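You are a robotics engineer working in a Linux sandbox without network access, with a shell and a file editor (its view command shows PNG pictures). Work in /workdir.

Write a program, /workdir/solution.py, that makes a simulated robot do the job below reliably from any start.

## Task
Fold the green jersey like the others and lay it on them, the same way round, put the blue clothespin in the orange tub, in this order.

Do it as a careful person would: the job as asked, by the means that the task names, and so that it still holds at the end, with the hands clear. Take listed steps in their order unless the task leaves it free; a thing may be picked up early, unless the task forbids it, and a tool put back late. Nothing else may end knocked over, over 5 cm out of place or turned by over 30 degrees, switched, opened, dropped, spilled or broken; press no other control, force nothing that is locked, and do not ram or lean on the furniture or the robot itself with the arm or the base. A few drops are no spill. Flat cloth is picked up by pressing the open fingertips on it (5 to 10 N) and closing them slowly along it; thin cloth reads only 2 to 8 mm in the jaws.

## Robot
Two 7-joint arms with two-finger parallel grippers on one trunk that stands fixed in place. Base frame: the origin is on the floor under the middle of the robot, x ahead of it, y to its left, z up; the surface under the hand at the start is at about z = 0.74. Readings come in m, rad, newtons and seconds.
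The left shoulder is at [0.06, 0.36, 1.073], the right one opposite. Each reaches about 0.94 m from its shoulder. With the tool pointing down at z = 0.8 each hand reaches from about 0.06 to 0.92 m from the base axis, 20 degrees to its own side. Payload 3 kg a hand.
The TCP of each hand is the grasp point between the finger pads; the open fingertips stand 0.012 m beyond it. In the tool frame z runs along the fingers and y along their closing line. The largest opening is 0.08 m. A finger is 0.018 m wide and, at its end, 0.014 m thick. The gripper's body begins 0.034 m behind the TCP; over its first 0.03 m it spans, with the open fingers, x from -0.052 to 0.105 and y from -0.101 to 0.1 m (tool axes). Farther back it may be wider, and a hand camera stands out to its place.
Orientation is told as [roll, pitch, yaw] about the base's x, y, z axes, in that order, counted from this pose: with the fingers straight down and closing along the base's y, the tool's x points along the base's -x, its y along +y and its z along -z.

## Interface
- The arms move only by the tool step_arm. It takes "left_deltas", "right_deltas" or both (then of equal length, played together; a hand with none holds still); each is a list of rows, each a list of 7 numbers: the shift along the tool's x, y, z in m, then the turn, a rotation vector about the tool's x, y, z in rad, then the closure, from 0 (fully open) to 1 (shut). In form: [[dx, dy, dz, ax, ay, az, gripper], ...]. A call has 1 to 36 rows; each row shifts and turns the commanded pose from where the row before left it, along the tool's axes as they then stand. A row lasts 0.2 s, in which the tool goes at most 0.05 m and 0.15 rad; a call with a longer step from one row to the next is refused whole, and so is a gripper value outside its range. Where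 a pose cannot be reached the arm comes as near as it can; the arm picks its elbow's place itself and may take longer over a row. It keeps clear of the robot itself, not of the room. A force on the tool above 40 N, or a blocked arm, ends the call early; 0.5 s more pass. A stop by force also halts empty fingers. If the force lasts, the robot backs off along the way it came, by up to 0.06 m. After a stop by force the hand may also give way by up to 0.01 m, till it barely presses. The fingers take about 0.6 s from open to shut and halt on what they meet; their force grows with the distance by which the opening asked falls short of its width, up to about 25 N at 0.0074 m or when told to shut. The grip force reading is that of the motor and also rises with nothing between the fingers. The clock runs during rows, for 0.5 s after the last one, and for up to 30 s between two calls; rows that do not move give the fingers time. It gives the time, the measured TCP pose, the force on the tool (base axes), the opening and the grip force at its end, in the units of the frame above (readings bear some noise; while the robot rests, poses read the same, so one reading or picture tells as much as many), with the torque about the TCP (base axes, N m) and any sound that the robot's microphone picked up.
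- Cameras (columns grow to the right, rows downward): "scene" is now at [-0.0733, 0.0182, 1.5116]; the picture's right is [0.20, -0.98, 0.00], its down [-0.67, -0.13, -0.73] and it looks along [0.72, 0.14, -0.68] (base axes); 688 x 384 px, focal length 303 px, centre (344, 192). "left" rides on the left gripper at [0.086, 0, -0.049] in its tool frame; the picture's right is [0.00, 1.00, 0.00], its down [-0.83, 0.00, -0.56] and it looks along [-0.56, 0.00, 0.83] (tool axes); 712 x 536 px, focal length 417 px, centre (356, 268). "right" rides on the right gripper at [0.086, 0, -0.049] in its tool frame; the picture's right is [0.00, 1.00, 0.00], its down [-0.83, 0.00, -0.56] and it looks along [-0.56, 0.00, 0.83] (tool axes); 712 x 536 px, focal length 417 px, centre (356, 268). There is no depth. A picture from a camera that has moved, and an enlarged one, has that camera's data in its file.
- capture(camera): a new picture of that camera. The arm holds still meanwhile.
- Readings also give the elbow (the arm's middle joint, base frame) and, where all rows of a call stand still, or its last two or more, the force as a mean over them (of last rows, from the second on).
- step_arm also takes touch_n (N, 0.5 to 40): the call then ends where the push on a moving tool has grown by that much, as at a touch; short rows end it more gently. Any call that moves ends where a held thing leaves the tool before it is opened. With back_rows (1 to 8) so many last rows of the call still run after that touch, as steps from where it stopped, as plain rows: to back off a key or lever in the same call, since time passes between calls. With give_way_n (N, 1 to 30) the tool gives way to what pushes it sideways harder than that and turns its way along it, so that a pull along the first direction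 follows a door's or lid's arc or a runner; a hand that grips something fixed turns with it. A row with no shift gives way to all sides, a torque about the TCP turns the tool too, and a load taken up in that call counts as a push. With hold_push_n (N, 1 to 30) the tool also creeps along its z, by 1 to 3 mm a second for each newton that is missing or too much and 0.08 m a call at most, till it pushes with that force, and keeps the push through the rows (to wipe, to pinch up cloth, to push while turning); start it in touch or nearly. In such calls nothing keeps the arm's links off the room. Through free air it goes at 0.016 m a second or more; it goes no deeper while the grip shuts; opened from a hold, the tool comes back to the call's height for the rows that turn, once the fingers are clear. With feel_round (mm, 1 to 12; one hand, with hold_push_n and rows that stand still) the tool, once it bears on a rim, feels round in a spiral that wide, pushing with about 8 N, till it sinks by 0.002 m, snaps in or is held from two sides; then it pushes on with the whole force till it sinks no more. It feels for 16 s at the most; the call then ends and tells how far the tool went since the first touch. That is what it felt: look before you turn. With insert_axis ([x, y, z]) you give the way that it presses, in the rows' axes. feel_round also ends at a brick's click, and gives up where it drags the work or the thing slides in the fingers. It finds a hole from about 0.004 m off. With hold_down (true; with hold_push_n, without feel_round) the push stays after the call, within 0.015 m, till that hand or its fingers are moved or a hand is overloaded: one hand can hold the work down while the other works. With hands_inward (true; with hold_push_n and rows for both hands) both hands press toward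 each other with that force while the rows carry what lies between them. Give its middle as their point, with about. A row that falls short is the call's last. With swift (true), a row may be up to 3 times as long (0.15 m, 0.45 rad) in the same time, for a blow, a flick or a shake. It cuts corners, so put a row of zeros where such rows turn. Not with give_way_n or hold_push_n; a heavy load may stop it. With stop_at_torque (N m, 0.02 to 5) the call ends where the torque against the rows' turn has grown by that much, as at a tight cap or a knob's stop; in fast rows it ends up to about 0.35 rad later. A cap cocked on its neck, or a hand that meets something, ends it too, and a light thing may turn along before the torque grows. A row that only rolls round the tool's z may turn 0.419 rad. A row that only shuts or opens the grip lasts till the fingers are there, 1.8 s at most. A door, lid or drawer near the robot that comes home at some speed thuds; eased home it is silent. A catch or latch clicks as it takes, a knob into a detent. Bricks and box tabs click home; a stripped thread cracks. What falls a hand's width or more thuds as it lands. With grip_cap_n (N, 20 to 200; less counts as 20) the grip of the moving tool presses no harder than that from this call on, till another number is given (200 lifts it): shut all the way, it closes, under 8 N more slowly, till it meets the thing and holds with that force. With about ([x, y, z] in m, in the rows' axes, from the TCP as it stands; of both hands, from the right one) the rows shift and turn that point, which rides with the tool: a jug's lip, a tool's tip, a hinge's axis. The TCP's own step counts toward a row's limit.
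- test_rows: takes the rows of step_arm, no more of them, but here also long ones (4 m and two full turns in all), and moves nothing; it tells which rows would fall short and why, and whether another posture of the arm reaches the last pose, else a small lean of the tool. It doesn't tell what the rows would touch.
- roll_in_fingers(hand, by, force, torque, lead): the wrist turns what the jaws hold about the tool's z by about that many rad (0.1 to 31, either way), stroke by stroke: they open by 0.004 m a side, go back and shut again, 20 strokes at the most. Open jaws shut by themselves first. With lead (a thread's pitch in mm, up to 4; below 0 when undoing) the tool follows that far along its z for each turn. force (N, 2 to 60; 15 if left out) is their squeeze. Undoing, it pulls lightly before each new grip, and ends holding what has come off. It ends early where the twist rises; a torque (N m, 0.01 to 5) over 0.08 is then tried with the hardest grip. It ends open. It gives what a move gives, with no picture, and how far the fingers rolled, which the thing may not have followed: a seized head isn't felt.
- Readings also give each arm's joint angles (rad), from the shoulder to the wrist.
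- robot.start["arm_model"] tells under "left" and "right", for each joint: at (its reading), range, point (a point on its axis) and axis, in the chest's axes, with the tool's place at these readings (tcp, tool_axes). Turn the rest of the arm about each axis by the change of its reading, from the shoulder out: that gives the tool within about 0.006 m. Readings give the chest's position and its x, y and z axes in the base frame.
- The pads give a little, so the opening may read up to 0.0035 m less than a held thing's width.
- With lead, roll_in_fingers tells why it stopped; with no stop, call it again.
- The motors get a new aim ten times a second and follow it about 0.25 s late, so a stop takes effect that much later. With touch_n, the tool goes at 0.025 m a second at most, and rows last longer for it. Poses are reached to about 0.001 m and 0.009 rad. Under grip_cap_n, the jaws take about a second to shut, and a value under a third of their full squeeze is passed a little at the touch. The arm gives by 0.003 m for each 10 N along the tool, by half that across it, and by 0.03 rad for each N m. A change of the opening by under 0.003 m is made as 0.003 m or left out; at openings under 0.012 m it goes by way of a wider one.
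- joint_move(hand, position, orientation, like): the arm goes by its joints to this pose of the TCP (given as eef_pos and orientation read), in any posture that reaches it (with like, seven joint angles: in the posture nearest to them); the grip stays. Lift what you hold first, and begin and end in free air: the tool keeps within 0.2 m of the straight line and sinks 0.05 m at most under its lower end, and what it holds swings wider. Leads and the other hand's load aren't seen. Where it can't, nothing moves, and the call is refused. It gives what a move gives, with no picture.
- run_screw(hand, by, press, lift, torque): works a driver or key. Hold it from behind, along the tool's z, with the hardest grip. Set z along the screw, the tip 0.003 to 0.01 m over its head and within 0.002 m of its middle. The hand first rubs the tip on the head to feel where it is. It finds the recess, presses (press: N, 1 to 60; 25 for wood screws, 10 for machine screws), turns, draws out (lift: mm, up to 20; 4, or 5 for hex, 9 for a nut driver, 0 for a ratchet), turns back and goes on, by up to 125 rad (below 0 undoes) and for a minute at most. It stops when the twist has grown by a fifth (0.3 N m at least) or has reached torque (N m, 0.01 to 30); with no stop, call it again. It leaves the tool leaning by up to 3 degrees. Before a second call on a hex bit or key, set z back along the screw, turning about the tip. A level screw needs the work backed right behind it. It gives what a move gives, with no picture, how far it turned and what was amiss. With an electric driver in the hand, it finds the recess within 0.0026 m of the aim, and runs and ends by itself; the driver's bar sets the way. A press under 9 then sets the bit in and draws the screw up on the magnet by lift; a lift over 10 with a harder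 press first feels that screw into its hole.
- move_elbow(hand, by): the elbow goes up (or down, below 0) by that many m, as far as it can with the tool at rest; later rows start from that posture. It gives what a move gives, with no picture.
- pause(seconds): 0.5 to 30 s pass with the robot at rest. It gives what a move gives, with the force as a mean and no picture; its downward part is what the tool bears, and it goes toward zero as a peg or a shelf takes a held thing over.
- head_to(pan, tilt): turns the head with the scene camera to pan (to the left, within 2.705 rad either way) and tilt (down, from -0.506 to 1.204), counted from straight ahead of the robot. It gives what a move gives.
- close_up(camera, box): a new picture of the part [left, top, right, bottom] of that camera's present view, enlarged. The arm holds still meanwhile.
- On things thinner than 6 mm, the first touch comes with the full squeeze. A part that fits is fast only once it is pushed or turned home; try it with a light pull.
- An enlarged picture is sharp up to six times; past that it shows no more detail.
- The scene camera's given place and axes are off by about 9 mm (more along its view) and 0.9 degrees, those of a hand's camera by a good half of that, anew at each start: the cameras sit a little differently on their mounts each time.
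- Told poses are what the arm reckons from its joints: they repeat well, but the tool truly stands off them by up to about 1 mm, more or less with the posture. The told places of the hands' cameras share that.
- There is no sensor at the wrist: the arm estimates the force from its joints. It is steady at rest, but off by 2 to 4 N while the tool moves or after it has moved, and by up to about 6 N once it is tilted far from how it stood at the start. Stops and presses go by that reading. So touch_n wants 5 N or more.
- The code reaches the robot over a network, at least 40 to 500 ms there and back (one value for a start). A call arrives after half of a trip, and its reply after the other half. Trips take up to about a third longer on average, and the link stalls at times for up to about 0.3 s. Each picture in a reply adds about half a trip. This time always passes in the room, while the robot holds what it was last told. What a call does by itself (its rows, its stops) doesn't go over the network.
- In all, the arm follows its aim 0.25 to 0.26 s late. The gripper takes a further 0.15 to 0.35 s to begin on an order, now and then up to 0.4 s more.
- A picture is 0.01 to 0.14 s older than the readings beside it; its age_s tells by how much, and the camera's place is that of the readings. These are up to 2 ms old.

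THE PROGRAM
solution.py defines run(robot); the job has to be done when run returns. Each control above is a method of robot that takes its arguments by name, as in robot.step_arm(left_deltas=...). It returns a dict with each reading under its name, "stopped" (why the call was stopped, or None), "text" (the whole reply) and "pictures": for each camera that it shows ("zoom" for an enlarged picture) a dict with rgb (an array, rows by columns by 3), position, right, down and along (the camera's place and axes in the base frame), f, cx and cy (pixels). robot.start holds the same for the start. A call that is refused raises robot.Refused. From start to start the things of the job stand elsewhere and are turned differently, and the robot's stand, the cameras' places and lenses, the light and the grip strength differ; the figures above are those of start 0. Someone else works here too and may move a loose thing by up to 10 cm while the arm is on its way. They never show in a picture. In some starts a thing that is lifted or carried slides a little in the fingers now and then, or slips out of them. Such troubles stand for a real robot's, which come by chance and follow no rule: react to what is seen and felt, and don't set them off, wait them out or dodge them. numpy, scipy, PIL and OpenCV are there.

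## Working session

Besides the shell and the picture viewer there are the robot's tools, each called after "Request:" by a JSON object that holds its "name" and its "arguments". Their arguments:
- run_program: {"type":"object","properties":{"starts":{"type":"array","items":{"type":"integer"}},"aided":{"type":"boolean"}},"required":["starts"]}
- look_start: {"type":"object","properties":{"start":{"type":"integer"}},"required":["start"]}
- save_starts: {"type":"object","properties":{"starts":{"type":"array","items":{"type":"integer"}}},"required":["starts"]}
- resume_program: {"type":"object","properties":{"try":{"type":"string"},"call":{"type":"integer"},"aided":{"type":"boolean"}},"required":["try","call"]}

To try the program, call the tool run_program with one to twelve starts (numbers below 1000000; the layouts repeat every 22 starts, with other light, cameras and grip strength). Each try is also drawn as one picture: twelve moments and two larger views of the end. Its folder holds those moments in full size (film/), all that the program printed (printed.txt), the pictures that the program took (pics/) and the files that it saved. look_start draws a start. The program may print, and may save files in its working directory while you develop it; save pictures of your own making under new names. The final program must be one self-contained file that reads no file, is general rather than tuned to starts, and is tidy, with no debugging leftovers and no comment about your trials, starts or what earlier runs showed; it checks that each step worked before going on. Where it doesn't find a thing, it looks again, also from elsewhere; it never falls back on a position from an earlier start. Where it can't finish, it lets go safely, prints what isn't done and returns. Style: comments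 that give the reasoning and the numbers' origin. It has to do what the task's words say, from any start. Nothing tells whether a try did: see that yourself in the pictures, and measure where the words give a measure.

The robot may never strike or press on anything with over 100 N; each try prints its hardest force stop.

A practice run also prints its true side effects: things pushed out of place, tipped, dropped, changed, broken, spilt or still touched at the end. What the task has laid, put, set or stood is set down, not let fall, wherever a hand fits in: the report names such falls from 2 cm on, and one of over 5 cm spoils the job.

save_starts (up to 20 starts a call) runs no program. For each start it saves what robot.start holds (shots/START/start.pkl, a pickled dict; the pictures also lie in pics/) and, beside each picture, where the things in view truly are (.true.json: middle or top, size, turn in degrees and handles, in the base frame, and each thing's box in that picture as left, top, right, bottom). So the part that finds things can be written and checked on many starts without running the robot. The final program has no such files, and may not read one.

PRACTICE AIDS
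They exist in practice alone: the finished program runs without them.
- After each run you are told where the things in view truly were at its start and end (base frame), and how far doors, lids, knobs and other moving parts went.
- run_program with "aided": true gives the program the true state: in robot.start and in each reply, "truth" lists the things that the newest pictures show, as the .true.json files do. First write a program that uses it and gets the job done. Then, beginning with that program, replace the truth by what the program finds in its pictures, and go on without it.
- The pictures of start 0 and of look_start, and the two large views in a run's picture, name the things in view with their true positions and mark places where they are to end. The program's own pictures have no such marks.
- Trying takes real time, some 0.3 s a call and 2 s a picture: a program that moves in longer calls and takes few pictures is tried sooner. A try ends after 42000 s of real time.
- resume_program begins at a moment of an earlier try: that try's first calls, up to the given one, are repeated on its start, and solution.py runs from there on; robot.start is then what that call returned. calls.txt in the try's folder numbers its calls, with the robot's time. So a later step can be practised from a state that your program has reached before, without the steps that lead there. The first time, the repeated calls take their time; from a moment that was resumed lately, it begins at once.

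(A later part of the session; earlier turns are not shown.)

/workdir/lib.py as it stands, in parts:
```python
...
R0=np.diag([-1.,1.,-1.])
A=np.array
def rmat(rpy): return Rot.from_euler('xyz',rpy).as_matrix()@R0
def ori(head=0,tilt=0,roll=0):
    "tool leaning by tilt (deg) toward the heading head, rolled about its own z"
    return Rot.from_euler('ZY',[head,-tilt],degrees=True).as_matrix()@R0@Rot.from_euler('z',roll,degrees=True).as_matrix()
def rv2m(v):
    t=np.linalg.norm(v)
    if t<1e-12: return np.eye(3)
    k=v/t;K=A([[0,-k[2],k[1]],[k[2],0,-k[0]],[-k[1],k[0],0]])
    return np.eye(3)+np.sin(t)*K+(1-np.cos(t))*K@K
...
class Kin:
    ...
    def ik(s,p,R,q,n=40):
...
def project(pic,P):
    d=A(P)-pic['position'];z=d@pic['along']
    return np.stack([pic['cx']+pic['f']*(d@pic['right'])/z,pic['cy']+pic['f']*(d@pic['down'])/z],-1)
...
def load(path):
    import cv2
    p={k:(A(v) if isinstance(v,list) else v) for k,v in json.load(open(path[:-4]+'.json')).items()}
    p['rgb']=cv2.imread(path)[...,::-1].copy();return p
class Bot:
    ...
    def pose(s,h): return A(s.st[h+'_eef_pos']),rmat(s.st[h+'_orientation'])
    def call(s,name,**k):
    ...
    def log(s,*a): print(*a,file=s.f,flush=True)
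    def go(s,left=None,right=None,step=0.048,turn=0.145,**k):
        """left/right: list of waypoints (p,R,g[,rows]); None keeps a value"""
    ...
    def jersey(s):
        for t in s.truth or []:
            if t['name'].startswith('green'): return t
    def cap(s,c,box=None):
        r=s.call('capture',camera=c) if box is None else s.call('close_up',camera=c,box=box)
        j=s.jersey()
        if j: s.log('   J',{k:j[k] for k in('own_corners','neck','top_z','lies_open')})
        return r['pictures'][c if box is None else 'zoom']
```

```bash
cd /workdir; cat >> lib.py <<'E'
import cv2
def unit(v): v=A(v,float);return v/np.linalg.norm(v)
def lean(yaw,tilt=0,toward=None):
    toward=yaw if toward is None else toward
    return ori(toward,tilt,toward-yaw)
SH={'left':A([0.06,0.36,1.073]),'right':A([0.06,-0.36,1.073])}
def stretch(h,p,R):
    z=R[:,2];d=SH[h]-(A(p,float)-0.207*z);n=d-(d@z)*z
    return np.hypot(d@z,np.linalg.norm(n)-0.088)
def bearing(h,p): return np.degrees(np.arctan2(p[1]-SH[h][1],p[0]-SH[h][0]))
def reach(h,p,yaw,tilt=0,lim=0.70):
    "least lean away from the shoulder that reaches p"
    for t in np.arange(tilt,86,2.):
        R=lean(yaw,t,bearing(h,p))
        if stretch(h,p,R)<lim: break
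    return R
def green(rgb):
    x=cv2.cvtColor(cv2.GaussianBlur(rgb,(3,3),0),cv2.COLOR_RGB2HSV_FULL).astype(int);H=x[...,0]*360/256
    return (H>115)&(H<180)&(x[...,1]>75)&(x[...,2]>20)
RES=0.002;XS=np.arange(1.05,0.38,-RES);YS=np.arange(0.6,-0.95,-RES)
def rect(pic,z=0.745):
    P=np.stack([*np.meshgrid(XS,YS,indexing='ij'),np.full((len(XS),len(YS)),z)],-1)
    uv=project(pic,P).astype(np.float32);uv[((P-pic['position'])@pic['along'])<0.02]=-9
    return cv2.remap(np.ascontiguousarray(pic['rgb']),uv[...,0],uv[...,1],cv2.INTER_LINEAR)
def outline(img):
    m=cv2.morphologyEx(green(img).astype(np.uint8),cv2.MORPH_OPEN,np.ones((3,3)))
    c=max(cv2.findContours(m,cv2.RETR_EXTERNAL,cv2.CHAIN_APPROX_NONE)[0],key=cv2.contourArea)[:,0]
    return np.c_[XS[c[:,1]],YS[c[:,0]]]
E
cat > solution.py <<'E'
import sys;sys.path.insert(0,'/workdir')
from lib import *
HS=('left','right');SG={'left':1,'right':-1};OT={'left':'right','right':'left'}
Z=0.7505
def G(w): return 1-w/0.08
VAR={ # route, opening, half, carry, taper
7:('P2',0.035,'two','mid',0),29:('P2',0.025,'one','mid',0),51:('P2',0.035,'one','mid',1),73:('P2',0.03,'slide','corner',0),
95:('P4',0.035,'two','mid2',0),117:('P4',0.03,'one','mid2',1),139:('P4',0.025,'collar','mid',0),
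161:('P1',0.035,'two','mid',0),183:('P1',0.03,'one','mid2',0),205:('P1',0.025,'slide','mid',1),
227:('P3',0.035,'two','corner',0),249:('P3',0.03,'one','mid',0)}
def run(robot):
    b=Bot(robot);n=int(os.getcwd().split('start')[-1])
    route,w,halfmode,carry,taper=VAR[n];b.log('variant',VAR[n])
    T={t['name']:t for t in b.truth};J=b.jersey();c=A(J['centre']);oc=A(J['own_corners']);yc=-0.06
    pile=A([0.692,-0.508]);phi=13.;tub=A([0.608,0.244]);pin=A([0.747,0.258])
    b.call('head_to',pan=-0.1,tilt=0.62)
    OC=lambda:A(b.jersey()['own_corners'])
    def both(f,hs=HS,**k): return b.go(**{h:f(h,SG[h]) for h in hs},**k)
    IN=lambda s,t=0:ori(-90*s,t,0)
    def scene(): return b.cap('scene',[144,80,544,304])
    k=[0]
    def look(hs=HS,up=True):
        both(lambda h,s:([(b.pose(h)[0]+[0,0,0.04],None,None)] if up else [])+[([0.69,yc+0.24*s,1.05],IN(s),0)],hs)
        im={h:rect(b.cap(h)) for h in hs}
        img=im[hs[0]] if len(hs)==1 else np.where((YS>yc)[None,:,None],im['left'],im['right'])
        k[0]+=1;j=int((0.6-yc-0.36)/RES);cv2.imwrite(f'top{k[0]}.png',img[35:305,j:j+360,::-1]);return outline(img)
    def zp(R,z): t=np.arccos(-R[2,2]);return z-0.012+0.012*np.cos(t)+0.009*np.sin(t)
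    def pinch(P,R,w=w,z=Z):
        hs=list(P);zz={h:zp(R[h],z[h] if isinstance(z,dict) else z) for h in hs}
        both(lambda h,s:[([*P[h][:2],zz[h]+0.07],R[h],G(w)),([*P[h][:2],zz[h]+0.012],None,None,2),([*P[h][:2],zz[h]],None,None,2),(None,None,1,3),(None,None,1,2)],hs)
    def release(hs=HS,w=0.03):
        both(lambda h,s:[(None,None,G(w),1),(None,None,None,1),(b.pose(h)[0]+[0,0,0.05],None,None,2)],hs)
    def grab(h,i,out=0.0,R=None,up=0.02,inn=0.008):
        R=ori(-90*SG[h],75,0) if R is None else R;z=R[:,2]
        def tgt():
            tip=OC()[i];ax=b.pose(OT[h])[0];r=unit([*(tip-ax)[:2],0])
            return tip+[0,0,up]+inn*z+out*r
        b.go(**{h:[(tgt()-0.1*z,R,G(0.06))]});b.cap(h);t=tgt()
        b.go(**{h:[(t,R,None,3),(None,None,1,1),(None,None,1,2)]})
    def pinchR(h,p,yaw):
        for dy in (0,15,30,45,60,75,90):
            d=(bearing(h,p)-yaw+180)%360-180;y=yaw+np.clip(d,-dy,dy)
            for t in range(0,24,3):
                R=ori(y,t)
                if stretch(h,[*p[:2],Z],R)<0.703 and stretch(h,[*p[:2],Z+0.07],R)<0.703: return R
        return R
    # ---- clear the tub and the pin
    a=np.radians(-117);e=A([np.cos(a),np.sin(a)]);wall=tub+0.0465*A([-e[1],e[0]]);R=ori(63-180+90-90,0)
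    b.go(left=[([*wall,0.86],R,G(0.03)),([*wall,0.779],None,None,3),(None,None,1,1),(None,None,1,2)],grip_cap_n=20)
    b.go(left=[([*wall,0.785],None,1),([wall[0],wall[1]+0.13,0.785],None,1,6),([wall[0],wall[1]+0.13,0.779],None,1,2),(None,None,G(0.03),1),([wall[0],wall[1]+0.13,0.86],None,None)])
    b.go(left=[([*pin,0.85],ori(-59,0),G(0.04)),([*pin,0.755],None,None,3),(None,None,1,1),(None,None,1,2)])
    b.go(left=[([*pin,0.78],None,1),([pin[0],pin[1]+0.13,0.78],None,1,4),([pin[0],pin[1]+0.13,0.756],None,1,2),(None,None,G(0.04),1),([pin[0],pin[1]+0.13,0.88],None,None)],grip_cap_n=200)
    b.call('head_to',pan=0.0,tilt=0.6)
    # ---- first grasp
    first='left' if route in('P2','P3') else 'right';second=OT[first];s1=SG[first]
    b.go(**{second:[([0.6,-0.35*s1,1.12],ori(90*s1,45,0),0),([0.66,-0.30*s1,1.12],ori(90*s1,75,0),0)]})
    d=unit((oc[3]-c)[:2]);p=oc[3][:2]-0.016*d;hd=np.degrees(np.arctan2(d[1],d[0]))-(180 if first=='left' else 0)
    R=ori(hd,0,0) if first=='left' else ori(hd-30,8,0)
    pinch({first:p},{first:R},0.045)
    b.go(**{first:[([*p,0.85],None,1),([0.66,(p[1]+0.04*s1)/2,1.1],ori(-40*s1,10,0),1),([0.66,0.04*s1,1.48],ori(-40*s1,50,0),1)]})
    b.cap('scene',[200,0,500,300]);b.cap(second)
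    def hold(wd,z,x,t=0):
        both(lambda h,s:[([x,yc+s*(wd[h]-0.03),z],reach(h,[x,yc+s*wd[h],z],-90*s,t),1),([x,yc+s*wd[h],z],None,1,2)]);scene()
    def path(wd,pts,ya=None):
        both(lambda h,s:[([x,yc+s*wd[h],z],reach(h,[x,yc+s*wd[h],z],-90*s),1,r) for x,z,r in pts])
    def away(wd,xe,z0=1.13):
        path(wd,[(0.46,z0-0.13,3),(0.55,0.88,4),(xe-0.1,0.80,6),(xe,0.768,4)])
    C='left' if route in('P2','P3') else 'right';H=OT[C];sc=SG[C]
    if route in('P3','P4'):
        r=OC()[0]-b.pose(first)[0];a=np.degrees(np.arctan2(r[1],r[0]));b.log('corner angle',a)
        turn=(-90*s1-a+180)%360-180;turn=-s1*np.clip(-s1*turn,-20,60)
        b.go(**{first:[(None,ori(-40*s1+turn,50),1,6),(None,None,1,5)]})
        b.cap('scene',[200,0,500,300]);b.cap(second)
        r=OC()[0]-b.pose(first)[0];a=np.degrees(np.arctan2(-r[1],-r[0]));b.log('approach',a)
        grab(second,0,R=ori(s1*np.clip(s1*a,45,125),75),up=-0.003,inn=0.014)
        wd={C:0.095,H:0.22};hold(wd,1.22,0.55,25);hold(wd,1.2,0.47,15)
    else:
        grab(second,1)
        wd={h:0.245 for h in HS}
        if route=='P2':
            hold(wd,1.14,0.72,10);path(wd,[(0.82,1.07,2),(0.62,0.86,7),(0.46,0.80,5)])
        else:
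            wd={'left':0.29,'right':0.20};hold(wd,1.14,0.50,10);path(wd,[(0.47,1.02,3),(0.58,0.88,4),(0.83,0.80,7)])
        scene();release([C]);O=look([C]);S=OC()[2][:2];N=A(b.jersey()['neck'][:2]);hp=b.pose(H)[0][:2]
        S=O[np.argmin(np.linalg.norm(O-S,axis=1))];dist=0.125 if route=='P2' else 0.20
        cand=O[abs(np.linalg.norm(O-S,axis=1)-dist)<0.003];q=cand[np.argmax(np.linalg.norm(cand-hp,axis=1)-np.linalg.norm(cand-N,axis=1))]
        e=unit(q-hp);q=q-0.016*e;yaw=np.degrees(np.arctan2(-e[1],-e[0]));b.log('shoulder',q,S,yaw)
        yaw=(yaw+90*sc+180)%360-180-90*sc
        pinch({C:q},{C:pinchR(C,q,yaw)})
        wd={H:0.22,C:0.165 if route=='P2' else 0.20}
        m=(q+hp)/2
        b.go(**{C:[([*q,0.83],None,1,2),([0.62,yc+sc*0.08,1.0],reach(C,[0.62,yc+sc*0.08,1.0],-90*sc),1)],H:[(None,None,1,2),([0.58,yc-sc*0.24,1.0],IN(-sc),1)]})
        hold(wd,1.2,0.47,10)
    if route=='P1':
        path(wd,[(0.46,1.0,4),(0.55,0.90,4),(0.78,0.85,7)])
        b.go(**{C:[([0.85,yc+sc*wd[C],0.785],reach(C,[0.85,yc+sc*wd[C],0.785],-90*sc),1,3),([0.855,yc+sc*wd[C],0.77],None,1,3),(None,None,1,2)],
                H:[([0.87,yc-sc*0.22,0.82],reach(H,[0.87,yc-sc*0.22,0.82],90*sc),1,3),([0.83,yc-sc*0.22,0.80],None,1,3),([0.80,yc-sc*0.22,0.772],None,1,2)]})
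    elif route=='P3':
        path(wd,[(0.46,1.08,4),(0.55,0.96,4),(0.76,0.90,7)])
        b.go(**{C:[([0.86,yc+sc*0.10,0.89],reach(C,[0.86,yc+sc*0.10,0.89],-90*sc),1,3),([0.79,yc+sc*0.10,0.85],None,1,3),([0.70,yc+sc*0.10,0.775],lean(-90*sc),1,4)],
                H:[([0.87,yc-sc*0.22,0.82],reach(H,[0.87,yc-sc*0.22,0.82],90*sc),1,3),([0.83,yc-sc*0.22,0.80],None,1,3),([0.80,yc-sc*0.22,0.772],None,1,4)]})
    else:
        if route=='P2': away(wd,0.845)
        else:
            path(wd,[(0.46,1.0,4),(0.55,0.88,4),(0.74,0.80,6)])
            b.go(**{C:[([0.86,yc+sc*0.10,0.79],reach(C,[0.86,yc+sc*0.10,0.79],-90*sc),1,4)],H:[([0.81,yc-sc*0.22,0.77],reach(H,[0.81,yc-sc*0.22,0.77],90*sc),1,4)]})
        scene();release();O=look()
        o=OC()[:2,:2];hn,hf=o[np.argsort(o[:,0])];N=A(b.jersey()['neck'][:2]);m=(hn+hf)/2;ev=unit(N-m);eu=A([ev[1],-ev[0]])*sc
        u=(O-m)@eu;v=(O-m)@ev;line=-0.102 if not taper else -0.102
        sel=abs(u-line)<0.004;v0,v1=v[sel].min(),v[sel].max();b.log('mountain',m,ev,v0,v1)
        lh=line+(0.018 if taper else 0);lc=line-(0.006 if taper else 0)
        P={H:m+lh*eu+(v0+0.013)*ev,C:m+lc*eu+(v1-0.018)*ev};ya=np.degrees(np.arctan2(ev[1],ev[0]))-90*sc
        pinch(P,{h:ori(-90*SG[h]+ya,0) for h in HS})
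        L=np.linalg.norm(P[H]-P[C]);wd={H:0.222,C:L-0.222}
        both(lambda h,s:[([P[h][0]-0.02,P[h][1],0.83],None,1,3),([0.5,yc+s*wd[h],1.0],IN(s),1,5),([0.47,yc+s*wd[h],1.16],IN(s),1,4)]);scene()
        away(wd,0.86)
    scene();release();O=look()
    # ---- near flap
    def fit(O,side,lo,hi):
        ys=np.arange(lo,hi,0.01);xs=[(max if side>0 else min)(O[abs(O[:,1]-y)<0.003,0]) for y in ys];return np.polyfit(ys,xs,1)
    y0,y1=O[:,1].min(),O[:,1].max();f=fit(O,1,y0+0.06,y1-0.07)
    ev=unit([f[0],1])*sc;eu=A([ev[1],-ev[0]])*sc;org=A([np.polyval(f,yc),yc])
    u=(O-org)@eu;v=(O-org)@ev;i=np.argmin(u+v);hc=A([u[i],v[i]]);b.log('near corner',hc,f)
    Wh=0.205-(0.035 if taper else 0);Wc=0.205+(0.005 if taper else 0)
    us=max(u.min()+0.02,(0.535-org[0]));sel=abs(u-us)<0.004;vs=(v[sel].min()+v[sel].max())/2 if sel.any() else hc[1]+0.35
    sel=sel&(v>hc[1]+0.2);vs=(v[sel].min()+v[sel].max())/2 if sel.any() else vs
    uv={H:hc+[0.012,0.016],C:A([us,vs])};F=lambda u,v:org+u*eu+v*ev;b.log('flap',uv)
    pinch({h:F(*uv[h]) for h in HS},{h:IN(SG[h]) for h in HS})
    drag=0 if halfmode=='slide' else org[0]-0.745
    if drag: both(lambda h,s:[([*F(uv[h][0]-0.01,uv[h][1]),0.77],None,1,2),([*F(uv[h][0]-drag,uv[h][1]),0.772],None,1,6)])
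    def arc(h,s):
        line=-(Wh if h==H else Wc);r=line-uv[h][0];line-=drag;W=[]
        for a in np.radians([40,75,105,140]): W.append(([*F(line-r*np.cos(a),uv[h][1]),0.757+max(0.03,0.8*r*np.sin(a))],None,1,2))
        return W+[([*F(line+r-0.012,uv[h][1]),0.772],None,1,2)]
    both(arc);scene();release();O=look()
    # ---- half fold
    y0,y1=O[:,1].min(),O[:,1].max();f=(fit(O,1,y0+0.05,y1-0.06)+fit(O,-1,y0+0.05,y1-0.06))/2
    ev=unit([f[0],1])*sc;eu=A([ev[1],-ev[0]])*sc;org=A([np.polyval(f,yc),yc]);F=lambda u,v:org+u*eu+v*ev
    u=(O-org)@eu;v=(O-org)@ev;v0=np.percentile(v[(abs(u)<0.07)&(v<0)],50);v1=v.max();hw=np.abs(u[(v>v0+0.03)&(v<v0+0.08)]).mean()
    b.log('strip',org,ev,v0,v1,hw);yaw=np.degrees(np.arctan2(ev[1],ev[0]))-90*sc
    def roll(va,vb,hgt=0.19):
        m=(va+vb)/2;r=(vb-va)/2
        return [(m-r*np.cos(a),0.757+max(0.02,hgt*np.sin(a))) for a in np.radians([15,35,55,72,90,108,125,145,162])]+[(vb,0.775)]
    park=lambda h:b.go(**{h:[([0.5,0.42*SG[h],1.05],None,None)]})
    if halfmode=='two':
        uu={C:-hw+0.028,H:hw-0.028};P={h:F(uu[h],v0+0.016) for h in HS}
        R={C:ori(-45*sc,22),H:ori(135*sc,0)};pinch(P,R,z=0.752)
        both(lambda h,s:[([*F(uu[h],v0+0.03),0.83],None,1,3),([*F(uu[h],v0+0.02),1.0],None,1,6)])
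        scene();v1=(A(b.jersey()['neck'][:2])-org)@ev+0.025;b.log('collar now',v1)
        both(lambda h,s:[([*F(uu[h],v0+0.02+(v1-0.025-v0-0.02)*a),z],(reach(h,[*F(uu[h],v1),0.78],135*sc if h==H else -45*sc,0 if h==H else 15) if a>0.4 else None),1,3) for a,z in((0.25,0.96),(0.5,0.91),(0.8,0.84),(1,0.775))])
        scene();release()
    elif halfmode=='slide':
        park(C);p=F(0,v0+0.014);pinch({H:p},{H:ori(yaw+(0 if H=='right' else 0),0)})
        b.go(**{H:[([*F(0,v0+0.03),0.83],None,1,3),([*F(0,v0+0.02),1.0],None,1,6)]})
        scene();v1=(A(b.jersey()['neck'][:2])-org)@ev+0.025;b.log('collar now',v1)
        b.go(**{H:[([*F(0,v0+0.02+(v1-0.025-v0-0.02)*a),z],reach(H,[*F(0,v1),0.78],yaw),1,3) for a,z in((0.25,0.96),(0.5,0.91),(0.8,0.84),(1,0.775))]})
        scene();release([H])
    else:
        h=H if halfmode=='one' else C;park(OT[h]);va,vb=(v0+0.014,v1-0.025) if halfmode=='one' else (v1-0.035,v0+0.03)
        if h=='left' and F(0,min(va*sc,vb*sc)*sc)[1]<-0.2: h='right';b.go(left=[([0.5,0.42,1.05],None,None)])
        ya=yaw+(90 if h=='right' else -90) if taper else yaw
        pinch({h:F(0,va)},{h:pinchR(h,F(0,va),ya)},0.045 if taper else w,0.752 if taper else Z)
        b.go(**{h:[([*F(0,v),z],reach(h,[*F(0,v),z],ya),1,2) for v,z in roll(va,vb)]});scene();release([h])
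    O=look()
    # ---- carry
    sd=-1 if halfmode=='collar' else 1
    u=(O-org)@eu;v=(O-org)@ev*sd;v0=np.median(v[(abs(u)<0.06)&(v<v.mean())]);v1=np.median(v[(abs(u)<0.08)&(v>v.mean())]);sel=(v>v0+0.02)&(v<v0+0.1);um=(u[sel].max()+u[sel].min())/2
    b.log('bundle',v0,v1,um,u[sel].max()-u[sel].min());park('left')
    uo=0.085 if carry=='corner' else 0
    p=F(um-uo,sd*(v0+(0.012 if carry!='mid2' else 0.02)));body=np.degrees(np.arctan2(sd*ev[1],sd*ev[0]))
    face=body+180 if sd>0 else body  # where the print faces once it hangs
    y1=phi+90;y0=y1-((phi-face+180)%360-180)
    pinch({'right':p},{'right':lean(y0,0) if stretch('right',[*p,Z],lean(y0))<0.703 else pinchR('right',p,y0)},0.04 if carry!='mid2' else 0.065,0.753)
    q=p+0.06*sd*ev
    b.go(right=[([*(p+0.01*sd*ev),0.82],None,1,3),([*q,1.04],reach('right',[*q,1.04],y0),1,7),([0.66,-0.25,1.07],lean(y1),1,8),(None,None,1,2)]);scene()
    e=A([np.cos(np.radians(phi)),np.sin(np.radians(phi))]);side=A([-e[1],e[0]])*uo*(-sc)
    W=[([*(pile+side+e*a),z],r) for a,z,r in((0.14,1.06,3),(0.135,1.01,3),(0.0,0.885,6),(-0.108,0.80,5))]
    b.go(right=[(q,reach('right',q,y1,20),1,r) for q,r in W]);release(['right'],0.04)
    b.go(right=[([pile[0]-0.16,pile[1],1.08],ori(0,0,180),0)]);b.cap('right');b.go(right=[([pile[0],pile[1]-0.15,1.08],IN(-1),0)]);pic=b.cap('right')
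    j=int((0.6-pile[1]-0.36)/RES);cv2.imwrite('top9.png',rect(pic,0.79)[35:305,j:j+360,::-1])
    b.log('end',time.time())
E
cat > /tmp/fake.py <<'E'
import sys,os;sys.path.insert(0,'/workdir')
from lib import *
import lib,pickle,copy
SHAPE=A([(-.172,0),(.172,0),(.178,.27),(.22,.26),(.27,.335),(.15,.43),(.057,.475),(0,.455),(-.057,.475),(-.15,.43),(-.27,.335),(-.22,.26),(-.178,.27)])
def dense(P): return np.concatenate([np.linspace(a,b,int(np.linalg.norm(a-b)/0.002)+2) for a,b in zip(P,np.roll(P,-1,0))])
class Fake:
    def __init__(s,n):
        n0=n;n=int(n)%22;s.start=pickle.load(open(f'/workdir/shots/{n}/start.pkl','rb'));s.start['truth']=json.load(open(f'/workdir/shots/{n}/pics/000_scene.true.json'))['things']
        s.s=copy.deepcopy(s.start);s.K={h:Kin(s.start['arm_model'][h]) for h in('left','right')};s.q={h:s.K[h].at for h in s.K}
        s.route=solution.VAR[int(n0)][0];s.half=solution.VAR[int(n0)][2];s.sc=1 if s.route in('P2','P3') else -1;s.k=0
        s.seq={'P1':'dfsb','P2':'dufsb','P3':'fsb','P4':'ufsb'}[s.route];solution.outline=s.outline
    def outline(s,img):
        k=s.seq[s.k];s.k+=1;J=s.s['truth'][0];sc=s.sc;x0=0.76 if s.half=='slide' else 0.64
        T=lambda P,x:np.c_[x+P[:,0],-0.06+sc*(P[:,1]-0.235)]
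        if k=='d':
            P=A([(153,238),(235,157),(333,125),(485,107),(500,196),(470,213),(575,420),(60,420)])*0.001;P=np.c_[0.42-P[:,1],0.32-P[:,0]]
            P=P+[0.46,-0.06] if sc>0 else -P+[0.83,-0.015]
            J['own_corners'][2]=[*P[3],.74];J['neck']=[*((P[0]+P[1])/2),.74]
        if k=='u': P=T(SHAPE,0.68);J['own_corners'][:2]=[[*P[0],.74],[*P[1],.74]];J['neck']=[*P[7],.74]
        if k=='f': P=SHAPE.copy();P[:,0]=np.minimum(P[:,0],.105);P=T(P,0.755)
        if k=='s': P=SHAPE.copy();P[:,0]=np.clip(P[:,0],-.105,.105);P=T(P,x0);J['neck']=[x0,-0.06+sc*0.03,.74]
        if k=='b':
            a={'one':.235,'collar':0}.get(s.half,0.05);P=T(A([(-.105,a),(.105,a),(.105,a+.24),(-.105,a+.24)]),x0)
        return dense(P)
    def step_arm(s,**k):
        for h in('left','right'):
            if h+'_deltas' not in k: continue
            p=A(s.s[h+'_eef_pos']);R=rmat(s.s[h+'_orientation']);bad=0
            for r in k[h+'_deltas']:
                assert np.linalg.norm(r[:3])<=0.05 and np.linalg.norm(r[3:6])<=0.15 and 0<=r[6]<=1
                p=p+R@r[:3];R=R@rv2m(A(r[3:6]));s.q[h],e,a,_=s.K[h].ik(p,R,s.q[h],12)
                if max(e,a*0.1)>bad: bad=max(e,a*0.1);pb=p;qb=s.q[h]
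            if bad>0.004: print(os.getcwd()[5:],'!! unreachable',h,round(bad,3),pb.round(2),qb.round(1),'line',[f.lineno for f in __import__('traceback').extract_stack() if f.name=='run'])
            s.s[h+'_eef_pos']=p.round(3).tolist();s.s[h+'_orientation']=Rot.from_matrix(R@R0).as_euler('xyz').round(3).tolist();s.s[h+'_joint angles']=s.q[h]
        s.s['t']=round(s.s['t']+0.2*len(k.get('left_deltas') or k['right_deltas'])+0.7,1);s.s['text']=''
        J=s.s['truth'][0]
        for h in('left','right'):
            p=A(s.s[h+'_eef_pos'])
            if p[2]>1.45: J['own_corners']=[(p+v).tolist() for v in([0.05,-0.05*np.sign(p[1]),-.36],[0,0.0,-.53],[0,-.05,-.47],[0,0,0])]
        return s.s
    def capture(s,camera): return s.s
    def close_up(s,camera,box): s.s['pictures']['zoom']=s.s['pictures']['scene'];return s.s
    def __getattr__(s,n): return lambda **k:s.s
import solution
for n in sys.argv[1:]:
    os.makedirs(f'/tmp/start{n}',exist_ok=True);os.chdir(f'/tmp/start{n}');solution.run(Fake(n))
    print(n,[l for l in open('log.txt') if l[0]=='#'][-1][:40])
E
python3 /tmp/fake.py 7 29 51 73 95 117 139 161 183 205 227 249
```

```text
/workdir/lib.py:97: RuntimeWarning: invalid value encountered in divide
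  def unit(v): v=A(v,float);return v/np.linalg.norm(v)
Traceback (most recent call last):
  File "/tmp/fake.py", line 46, in <module>
    os.makedirs(f'/tmp/start{n}',exist_ok=True);os.chdir(f'/tmp/start{n}');solution.run(Fake(n))
                                                                           ~~~~~~~~~~~~^^^^^^^^^
  File "/workdir/solution.py", line 78, in run
    grab(second,1)
    ~~~~^^^^^^^^^^
  File "/workdir/solution.py", line 38, in grab
    b.go(**{h:[(tgt()-0.1*z,R,G(0.06))]});b.cap(h);t=tgt()
    ~~~~^^^^^^^^^^^^^^^^^^^^^^^^^^^^^^^^^
  File "/workdir/lib.py", line 76, in go
    n=max(n,int(np.ceil(np.linalg.norm(nxt[h][0]-p0)/step)),int(np.ceil(np.linalg.norm(m2rv(Ra.T@nxt[h][1]))/turn)),x[3] if len(x)>3 else 1)
            ~~~^^^^^^^^^^^^^^^^^^^^^^^^^^^^^^^^^^^^^^^^^^^^
ValueError: cannot convert float NaN to integer
```

```bash
cd /workdir; sed -i 's/def unit(v): v=A(v,float);return v\/np.linalg.norm(v)/def unit(v): v=A(v,float);return v\/max(1e-9,np.linalg.norm(v))/' lib.py; python3 /tmp/fake.py 7 29 51 73 95 117 139 161 183 205 227 249
```

```text
7 #67 capture real 0 t 122.9

29 #66 capture real 0 t 124.9
/workdir/solution.py:27: RuntimeWarning: invalid value encountered in arccos
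  def zp(R,z): t=np.arccos(-R[2,2]);return z-0.012+0.012*np.cos(t)+0.009*np.sin(t)
Traceback (most recent call last):
  File "/tmp/fake.py", line 46, in <module>
    os.makedirs(f'/tmp/start{n}',exist_ok=True);os.chdir(f'/tmp/start{n}');solution.run(Fake(n))
                                                                           ~~~~~~~~~~~~^^^^^^^^^
  File "/workdir/solution.py", line 162, in run
    pinch({h:F(0,va)},{h:pinchR(h,F(0,va),ya)},0.045 if taper else w,0.752 if taper else Z)
    ~~~~~^^^^^^^^^^^^^^^^^^^^^^^^^^^^^^^^^^^^^^^^^^^^^^^^^^^^^^^^^^^^^^^^^^^^^^^^^^^^^^^^^^
  File "/workdir/solution.py", line 30, in pinch
    both(lambda h,s:[([*P[h][:2],zz[h]+0.07],R[h],G(w)),([*P[h][:2],zz[h]+0.012],None,None,2),([*P[h][:2],zz[h]],None,None,2),(None,None,1,3),(None,None,1,2)],hs)
    ~~~~^^^^^^^^^^^^^^^^^^^^^^^^^^^^^^^^^^^^^^^^^^^^^^^^^^^^^^^^^^^^^^^^^^^^^^^^^^^^^^^^^^^^^^^^^^^^^^^^^^^^^^^^^^^^^^^^^^^^^^^^^^^^^^^^^^^^^^^^^^^^^^^^^^^^^^^^^^
  File "/workdir/solution.py", line 18, in both
    def both(f,hs=HS,**k): return b.go(**{h:f(h,SG[h]) for h in hs},**k)
                                  ~~~~^^^^^^^^^^^^^^^^^^^^^^^^^^^^^^^^^^
  File "/workdir/lib.py", line 76, in go
    n=max(n,int(np.ceil(np.linalg.norm(nxt[h][0]-p0)/step)),int(np.ceil(np.linalg.norm(m2rv(Ra.T@nxt[h][1]))/turn)),x[3] if len(x)>3 else 1)
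            ~~~^^^^^^^^^^^^^^^^^^^^^^^^^^^^^^^^^^^^^^^^^^^^
ValueError: cannot convert float NaN to integer
```

```bash
cd /workdir; sed -i 's/t=np.arccos(-R\[2,2\])/t=np.arccos(min(1,-R[2,2]))/' solution.py; python3 /tmp/fake.py 51 73 95 117 139 161 183 205 227 249
```

```text
51 #66 capture real 0 t 123.7

73 #67 capture real 0 t 123.9

start95 !! unreachable right 0.011 [ 0.66 -0.04  1.48] [ 0.   0.7  1.   0.4  0.   1.6 -0.8] line [72]
start95 !! unreachable left 0.033 [0.76 0.08 1.14] [-0.   1.3  0.8  0.3  0.5  2.  -1.6] line [75]
start95 !! unreachable left 0.019 [0.74 0.05 1.13] [-0.   1.3  0.9  0.3  0.4  1.9 -1.6] line [75]
start95 !! unreachable right 0.572 [ 0.63 -0.07  1.4 ] [ 1.1  1.6  0.4  0.1 -0.9  2.9 -1.8] line [76]
start95 !! unreachable right 0.307 [ 0.51 -0.14  1.21] [ 0.8  1.7  0.1  0.1 -1.2  2.9 -2.1] line [76]
start95 !! unreachable right 0.275 [ 0.74 -0.16  0.8 ] [ 0.7  1.7  0.5  0.1 -0.8  2.2 -1.7] line [105]
start95 !! unreachable right 0.308 [ 0.8  -0.16  0.8 ] [ 0.7  1.7  0.5  0.1 -0.7  2.  -1.7] line [106]
start95 !! unreachable right 0.219 [ 0.86 -0.16  0.84] [ 0.4  1.7  0.5  0.1 -0.5  1.5 -1.4] line [107]
start95 !! unreachable right 0.356 [ 0.83 -0.18  0.91] [ 0.6  1.7  0.4  0.1 -0.5  2.1 -1.7] line [107]
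start95 !! unreachable right 0.227 [ 0.67 -0.29  1.01] [ 0.4  1.7  0.2  0.1 -0.7  2.7 -1.9] line [113]
start95 !! unreachable right 0.226 [ 0.47 -0.26  1.16] [ 0.4  1.7 -0.   0.1 -1.2  3.1 -2.4] line [115]
start95 !! unreachable right 0.286 [ 0.79 -0.26  0.79] [ 0.6  1.7  0.5  0.1 -0.7  2.1 -1.8] line [116]
start95 !! unreachable right 0.166 [ 0.86 -0.26  0.82] [ 0.2  1.7  0.5  0.1 -0.5  1.5 -1.5] line [117]
start95 !! unreachable right 0.311 [ 0.83 -0.27  0.89] [ 0.4  1.7  0.4  0.1 -0.5  2.1 -1.7] line [117]
start95 !! unreachable right 0.23 [ 0.67 -0.28  1.02] [ 0.4  1.7  0.2  0.1 -0.6  2.8 -1.9] line [128]
start95 !! unreachable right 0.169 [ 0.42 -0.14  0.77] [ 0.9  1.7  0.1  0.1 -0.8  2.9 -1.6] line [130]
start95 !! unreachable right 0.181 [ 0.65 -0.14  0.77] [ 0.7  1.7  0.3  0.1 -0.7  2.4 -1.6] line [135]
start95 !! unreachable right 0.185 [ 0.65 -0.14  0.77] [ 0.8  1.7  0.3  0.1 -0.6  2.4 -1.6] line [135]
start95 !! unreachable right 0.265 [ 0.69 -0.3   1.05] [ 0.3  1.7  0.2  0.1 -0.7  2.7 -1.9] line [135]
start95 !! unreachable right 0.254 [ 0.68 -0.26  1.03] [ 0.4  1.7  0.3  0.1 -0.6  2.8 -1.8] line [147]
start95 !! unreachable right 0.299 [0.56 0.16 1.  ] [ 1.   1.7  0.2  0.1 -0.4  2.6 -0.3] line [148]
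start95 !! unreachable right 0.278 [0.56 0.13 0.99] [ 1.   1.7  0.1  0.1 -0.4  2.6 -0.3] line [150]
start95 !! unreachable right 0.171 [ 0.56 -0.09  0.82] [ 0.7  1.7  0.1  0.1 -0.5  2.7 -0.7] line [151]
start95 !! unreachable right 0.261 [ 0.69 -0.3   1.05] [ 0.3  1.7  0.1  0.1 -0.6  2.7 -1.9] line [164]
start95 !! unreachable right 0.25 [ 0.69 -0.26  1.03] [ 0.3  1.7  0.2  0.1 -0.6  2.7 -2. ] line [173]
start95 !! unreachable right 0.321 [0.64 0.04 1.04] [ 0.7  1.7  0.2  0.1 -0.3  2.6 -2.7] line [175]
start95 !! unreachable right 0.383 [ 0.83 -0.48  1.06] [-0.   1.7  0.1  0.1 -0.3  2.5 -2.2] line [178]
start95 !! unreachable right 0.186 [ 0.59 -0.53  0.85] [-0.1  1.7  0.1  0.1 -0.5  2.8 -2.5] line [178]
start95 !! unreachable right 0.185 [ 0.58 -0.53  0.87] [-0.1  1.7  0.1  0.1 -0.5  2.8 -2.6] line [179]
start95 !! unreachable right 0.352 [ 0.69 -0.66  1.08] [-0.1  1.7  0.4  0.1 -0.8  2.6 -2.5] line [179]
95 #64 capture real 0 t 110.8

start117 !! unreachable right 0.011 [ 0.66 -0.04  1.48] [ 0.   0.7  1.   0.4  0.   1.6 -0.8] line [72]
start117 !! unreachable left 0.033 [0.76 0.08 1.14] [-0.   1.3  0.8  0.3  0.5  2.  -1.6] line [75]
start117 !! unreachable left 0.019 [0.74 0.05 1.13] [-0.   1.3  0.9  0.3  0.4  1.9 -1.6] line [75]
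start117 !! unreachable right 0.572 [ 0.63 -0.07  1.4 ] [ 1.1  1.6  0.4  0.1 -0.9  2.9 -1.8] line [76]
start117 !! unreachable right 0.307 [ 0.51 -0.14  1.21] [ 0.8  1.7  0.1  0.1 -1.2  2.9 -2.1] line [76]
start117 !! unreachable right 0.275 [ 0.74 -0.16  0.8 ] [ 0.7  1.7  0.5  0.1 -0.8  2.2 -1.7] line [105]
start117 !! unreachable right 0.308 [ 0.8  -0.16  0.8 ] [ 0.7  1.7  0.5  0.1 -0.7  2.  -1.7] line [106]
start117 !! unreachable right 0.219 [ 0.86 -0.16  0.84] [ 0.4  1.7  0.5  0.1 -0.5  1.5 -1.4] line [107]
start117 !! unreachable right 0.356 [ 0.83 -0.18  0.91] [ 0.6  1.7  0.4  0.1 -0.5  2.1 -1.7] line [107]
start117 !! unreachable right 0.226 [ 0.67 -0.29  1.01] [ 0.4  1.7  0.2  0.1 -0.7  2.7 -1.9] line [113]
start117 !! unreachable right 0.226 [ 0.47 -0.26  1.16] [ 0.4  1.7 -0.   0.1 -1.2  3.1 -2.4] line [115]
start117 !! unreachable right 0.287 [ 0.79 -0.26  0.79] [ 0.6  1.7  0.5  0.1 -0.7  2.1 -1.8] line [116]
start117 !! unreachable right 0.166 [ 0.86 -0.26  0.82] [ 0.2  1.7  0.5  0.1 -0.5  1.5 -1.5] line [117]
start117 !! unreachable right 0.311 [ 0.83 -0.27  0.89] [ 0.4  1.7  0.4  0.1 -0.5  2.1 -1.7] line [117]
start117 !! unreachable right 0.23 [ 0.67 -0.28  1.02] [ 0.4  1.7  0.2  0.1 -0.6  2.8 -1.9] line [128]
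start117 !! unreachable right 0.169 [ 0.42 -0.14  0.77] [ 0.9  1.7  0.1  0.1 -0.8  2.9 -1.6] line [130]
start117 !! unreachable right 0.176 [ 0.64 -0.14  0.77] [ 0.8  1.7  0.3  0.1 -0.7  2.4 -1.6] line [135]
start117 !! unreachable right 0.18 [ 0.64 -0.14  0.77] [ 0.8  1.7  0.3  0.1 -0.7  2.4 -1.6] line [135]
start117 !! unreachable right 0.265 [ 0.69 -0.3   1.05] [ 0.3  1.7  0.2  0.1 -0.7  2.7 -1.9] line [135]
start117 !! unreachable right 0.233 [ 0.65 -0.32  1.05] [ 0.3  1.7  0.2  0.1 -0.7  2.8 -2. ] line [159]
start117 !! unreachable right 0.245 [0.63 0.12 0.84] [ 1.   1.7  0.5  0.1 -0.6  2.1 -1.1] line [162]
start117 !! unreachable right 0.248 [0.64 0.07 0.91] [ 0.8  1.7  0.2  0.1 -0.4  2.3 -1.1] line [163]
start117 !! unreachable right 0.141 [ 0.64 -0.28  0.82] [ 0.4  1.7  0.1  0.1 -0.5  2.6 -1.7] line [163]
start117 !! unreachable right 0.265 [ 0.69 -0.3   1.05] [ 0.3  1.7  0.1  0.1 -0.5  2.8 -1.8] line [164]
start117 !! unreachable right 0.247 [ 0.69 -0.28  1.03] [ 0.3  1.7  0.1  0.1 -0.5  2.8 -1.9] line [173]
start117 !! unreachable right 0.261 [ 0.66 -0.25  1.07] [ 0.3  1.7  0.1  0.1 -0.5  2.9 -2. ] line [175]
start117 !! unreachable right 0.384 [ 0.83 -0.48  1.06] [ 0.   1.7  0.2  0.1 -0.5  2.4 -2.3] line [178]
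start117 !! unreachable right 0.186 [ 0.59 -0.53  0.85] [-0.   1.7  0.1  0.1 -0.6  2.7 -2.6] line [178]
start117 !! unreachable right 0.185 [ 0.58 -0.53  0.87] [-0.   1.7  0.1  0.1 -0.6  2.8 -2.7] line [179]
start117 !! unreachable right 0.353 [ 0.69 -0.66  1.08] [-0.1  1.7  0.4  0.1 -0.8  2.6 -2.5] line [179]
117 #64 capture real 0 t 114.3

start139 !! unreachable right 0.011 [ 0.66 -0.04  1.48] [ 0.   0.7  1.   0.4  0.   1.6 -0.8] line [72]
start139 !! unreachable left 0.033 [0.76 0.08 1.14] [-0.   1.3  0.8  0.3  0.5  2.  -1.6] line [75]
start139 !! unreachable left 0.019 [0.74 0.05 1.13] [-0.   1.3  0.9  0.3  0.4  1.9 -1.6] line [75]
start139 !! unreachable right 0.572 [ 0.63 -0.07  1.4 ] [ 1.1  1.6  0.4  0.1 -0.9  2.9 -1.8] line [76]
start139 !! unreachable right 0.307 [ 0.51 -0.14  1.21] [ 0.8  1.7  0.1  0.1 -1.2  2.9 -2.1] line [76]
start139 !! unreachable right 0.275 [ 0.74 -0.16  0.8 ] [ 0.7  1.7  0.5  0.1 -0.8  2.2 -1.7] line [105]
start139 !! unreachable right 0.308 [ 0.8  -0.16  0.8 ] [ 0.7  1.7  0.5  0.1 -0.7  2.  -1.7] line [106]
start139 !! unreachable right 0.219 [ 0.86 -0.16  0.84] [ 0.4  1.7  0.5  0.1 -0.5  1.5 -1.4] line [107]
start139 !! unreachable right 0.356 [ 0.83 -0.18  0.91] [ 0.6  1.7  0.4  0.1 -0.5  2.1 -1.7] line [107]
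start139 !! unreachable right 0.227 [ 0.67 -0.29  1.01] [ 0.4  1.7  0.2  0.1 -0.7  2.7 -1.9] line [113]
start139 !! unreachable right 0.226 [ 0.47 -0.26  1.16] [ 0.4  1.7 -0.   0.1 -1.2  3.1 -2.4] line [115]
start139 !! unreachable right 0.286 [ 0.79 -0.26  0.79] [ 0.6  1.7  0.5  0.1 -0.7  2.1 -1.8] line [116]
start139 !! unreachable right 0.166 [ 0.86 -0.26  0.82] [ 0.2  1.7  0.5  0.1 -0.5  1.5 -1.5] line [117]
start139 !! unreachable right 0.311 [ 0.83 -0.27  0.89] [ 0.4  1.7  0.4  0.1 -0.5  2.1 -1.7] line [117]
start139 !! unreachable right 0.23 [ 0.67 -0.28  1.02] [ 0.4  1.7  0.2  0.1 -0.6  2.8 -1.9] line [128]
start139 !! unreachable right 0.169 [ 0.42 -0.14  0.77] [ 0.9  1.7  0.1  0.1 -0.8  2.9 -1.6] line [130]
start139 !! unreachable right 0.181 [ 0.65 -0.14  0.77] [ 0.7  1.7  0.3  0.1 -0.7  2.4 -1.6] line [135]
start139 !! unreachable right 0.185 [ 0.65 -0.14  0.77] [ 0.8  1.7  0.3  0.1 -0.6  2.4 -1.6] line [135]
start139 !! unreachable right 0.265 [ 0.69 -0.3   1.05] [ 0.3  1.7  0.2  0.1 -0.7  2.7 -1.9] line [135]
start139 !! unreachable right 0.252 [ 0.69 -0.3   1.03] [ 0.3  1.7  0.2  0.1 -0.6  2.7 -1.8] line [162]
start139 !! unreachable right 0.243 [0.64 0.06 0.91] [ 0.8  1.7  0.2  0.1 -0.4  2.4  0.4] line [163]
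start139 !! unreachable right 0.165 [0.64 0.14 0.82] [ 0.8  1.7  0.2  0.1 -0.2  1.8  0.7] line [163]
start139 !! unreachable right 0.261 [ 0.69 -0.3   1.05] [ 0.2  1.7  0.1  0.1 -0.5  2.8 -1.8] line [164]
start139 !! unreachable right 0.247 [ 0.69 -0.28  1.03] [ 0.3  1.7  0.1  0.1 -0.5  2.8 -1.9] line [173]
start139 !! unreachable right 0.304 [0.64 0.01 1.04] [ 0.7  1.7  0.2  0.1 -0.4  2.7 -2.8] line [175]
start139 !! unreachable right 0.383 [ 0.83 -0.48  1.06] [-0.   1.7  0.2  0.1 -0.4  2.5 -2.2] line [178]
start139 !! unreachable right 0.186 [ 0.59 -0.53  0.85] [-0.1  1.7  0.1  0.1 -0.5  2.8 -2.5] line [178]
start139 !! unreachable right 0.185 [ 0.58 -0.53  0.87] [-0.1  1.7  0.1  0.1 -0.6  2.8 -2.7] line [179]
start139 !! unreachable right 0.352 [ 0.69 -0.66  1.08] [-0.1  1.7  0.4  0.1 -0.8  2.6 -2.5] line [179]
139 #63 capture real 0 t 112.8

161 #59 capture real 0 t 108.3

183 #59 capture real 0 t 112.6

start205 !! unreachable right 0.014 [0.76 0.11 0.76] [ 0.4  1.4  0.3  0.6  0.   0.9 -1.1] line [173]
start205 !! unreachable right 0.009 [0.76 0.11 0.78] [ 0.4  1.4  0.3  0.6  0.   0.9 -1.1] line [175]
205 #59 capture real 0 t 109.5

start227 !! unreachable left 0.012 [0.66 0.04 1.48] [ 0.1  0.7  1.   0.3  0.   1.7 -0.8] line [72]
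start227 !! unreachable right 0.033 [ 0.76 -0.08  1.14] [-0.   1.1  0.3  0.6  1.   1.9 -1.8] line [75]
start227 !! unreachable right 0.019 [ 0.74 -0.05  1.13] [-0.   1.1  0.5  0.6  0.8  1.9 -1.7] line [75]
start227 !! unreachable left 0.542 [0.63 0.03 1.41] [ 1.   1.4  0.5  0.1 -0.6  2.7 -1.3] line [76]
start227 !! unreachable left 0.337 [0.51 0.02 1.21] [ 1.   1.7  0.2  0.1 -1.1  2.9 -1.8] line [76]
start227 !! unreachable left 0.294 [0.73 0.04 0.91] [ 0.8  1.7  0.5  0.1 -0.7  2.2 -1.5] line [99]
start227 !! unreachable left 0.45 [0.84 0.04 0.88] [ 0.9  1.7  0.5  0.1 -0.6  2.  -1.7] line [100]
start227 !! unreachable left 0.22 [0.7  0.04 0.78] [ 0.8  1.7  0.4  0.1 -0.5  2.1 -1.4] line [117]
start227 !! unreachable left 0.284 [0.69 0.18 1.05] [ 0.5  1.7  0.2  0.1 -0.6  2.7 -1.7] line [117]
start227 !! unreachable left 0.252 [0.67 0.16 1.02] [ 0.5  1.7  0.2  0.1 -0.6  2.7 -1.7] line [128]
start227 !! unreachable left 0.157 [0.42 0.02 0.77] [ 1.   1.7  0.1  0.1 -0.6  2.8 -1.2] line [130]
start227 !! unreachable left 0.166 [0.64 0.02 0.8 ] [ 0.8  1.7  0.3  0.1 -0.5  2.3 -1.3] line [135]
start227 !! unreachable left 0.176 [0.65 0.02 0.82] [ 0.7  1.7  0.2  0.1 -0.4  2.3 -1.3] line [135]
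start227 !! unreachable left 0.283 [0.69 0.18 1.05] [ 0.4  1.7  0.2  0.1 -0.5  2.7 -1.6] line [135]
start227 !! unreachable left 0.276 [0.68 0.14 1.03] [ 0.5  1.7  0.2  0.1 -0.4  2.7 -1.5] line [147]
start227 !! unreachable left 0.357 [ 0.56 -0.27  1.  ] [ 1.   1.7  0.1  0.1 -0.2  2.2 -0. ] line [148]
start227 !! unreachable left 0.338 [ 0.56 -0.25  0.99] [ 1.   1.7  0.1  0.1 -0.2  2.3 -0. ] line [150]
start227 !! unreachable left 0.154 [ 0.56 -0.03  0.82] [ 0.8  1.7  0.1  0.1 -0.2  2.6 -0.3] line [151]
start227 !! unreachable left 0.282 [0.69 0.18 1.05] [ 0.4  1.7  0.1  0.1 -0.3  2.8 -1.5] line [164]
start227 !! unreachable left 0.254 [0.66 0.21 1.05] [ 0.3  1.7  0.1  0.1 -0.3  2.8 -1.6] line [168]
227 #55 capture real 0 t 99.1

start249 !! unreachable left 0.012 [0.66 0.04 1.48] [ 0.1  0.7  1.   0.3  0.   1.7 -0.8] line [72]
start249 !! unreachable right 0.033 [ 0.76 -0.08  1.14] [-0.   1.1  0.3  0.6  1.   1.9 -1.8] line [75]
start249 !! unreachable right 0.019 [ 0.74 -0.05  1.13] [-0.   1.1  0.5  0.6  0.8  1.9 -1.7] line [75]
start249 !! unreachable left 0.542 [0.63 0.03 1.41] [ 1.   1.4  0.5  0.1 -0.6  2.7 -1.3] line [76]
start249 !! unreachable left 0.337 [0.51 0.02 1.21] [ 1.   1.7  0.2  0.1 -1.1  2.9 -1.8] line [76]
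start249 !! unreachable left 0.294 [0.73 0.04 0.91] [ 0.8  1.7  0.5  0.1 -0.7  2.2 -1.5] line [99]
start249 !! unreachable left 0.45 [0.84 0.04 0.88] [ 0.9  1.7  0.5  0.1 -0.6  2.  -1.7] line [100]
start249 !! unreachable left 0.22 [0.7  0.04 0.78] [ 0.8  1.7  0.4  0.1 -0.5  2.1 -1.4] line [117]
start249 !! unreachable left 0.284 [0.69 0.18 1.05] [ 0.5  1.7  0.2  0.1 -0.6  2.7 -1.7] line [117]
start249 !! unreachable left 0.252 [0.67 0.16 1.02] [ 0.5  1.7  0.2  0.1 -0.6  2.7 -1.7] line [128]
start249 !! unreachable left 0.157 [0.42 0.02 0.77] [ 1.   1.7  0.1  0.1 -0.6  2.8 -1.2] line [130]
start249 !! unreachable left 0.166 [0.64 0.02 0.8 ] [ 0.8  1.7  0.3  0.1 -0.5  2.3 -1.3] line [135]
start249 !! unreachable left 0.176 [0.65 0.02 0.82] [ 0.7  1.7  0.2  0.1 -0.4  2.3 -1.3] line [135]
start249 !! unreachable left 0.283 [0.69 0.18 1.05] [ 0.4  1.7  0.2  0.1 -0.5  2.7 -1.6] line [135]
start249 !! unreachable left 0.253 [0.66 0.21 1.05] [ 0.4  1.7  0.1  0.1 -0.5  2.8 -1.7] line [159]
start249 !! unreachable left 0.292 [0.69 0.18 1.05] [ 0.6  1.7  0.3  0.1 -0.8  2.7 -1.8] line [164]
start249 !! unreachable left 0.263 [0.66 0.21 1.05] [ 0.6  1.7  0.3  0.1 -0.8  2.7 -1.9] line [168]
249 #54 capture real 0 t 100.7
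```

```bash
cd /workdir; python3 - <<'E'
s=open('solution.py').read()
s=s.replace("b.go(**{first:[(None,ori(-40*s1+turn,50),1,6),(None,None,1,5)]})","b.go(**{first:[([0.60,0.04*s1,1.40],ori(-40*s1+turn,45),1,7),(None,None,1,5)]})")
s=s.replace("hold(wd,1.22,0.55,25)","b.go(**{first:[([0.58,0.06*s1,1.3],None,1,2)]});hold(wd,1.22,0.55,25)")
s=s.replace("205:('P1',0.025,'slide','mid',1)","205:('P1',0.025,'one','mid',1)")
open('solution.py','w').write(s)
s=open('/tmp/fake.py').read()
s=s.replace("s.q={h:s.K[h].at for h in s.K}","s.q={h:s.K[h].at for h in s.K};s.w=0\n        for h in s.K: s.K[h].rng[3,0]=0.52")
s=s.replace("if bad>0.004: print","s.w+=bad>0.004\n            if bad>0.004 and s.w<4: print").replace("p[2]>1.45","p[2]>1.39").replace("[-1][:40])","[-1][:40].strip())")
open('/tmp/fake.py','w').write(s)
E
python3 /tmp/fake.py 95 117 139 205 227 249
```

```text
95 #65 capture real 0 t 112.1
117 #65 capture real 0 t 115.6
139 #64 capture real 0 t 114.1
205 #59 capture real 0 t 111.8
227 #56 capture real 0 t 100.4
249 #55 capture real 0 t 102.0
```

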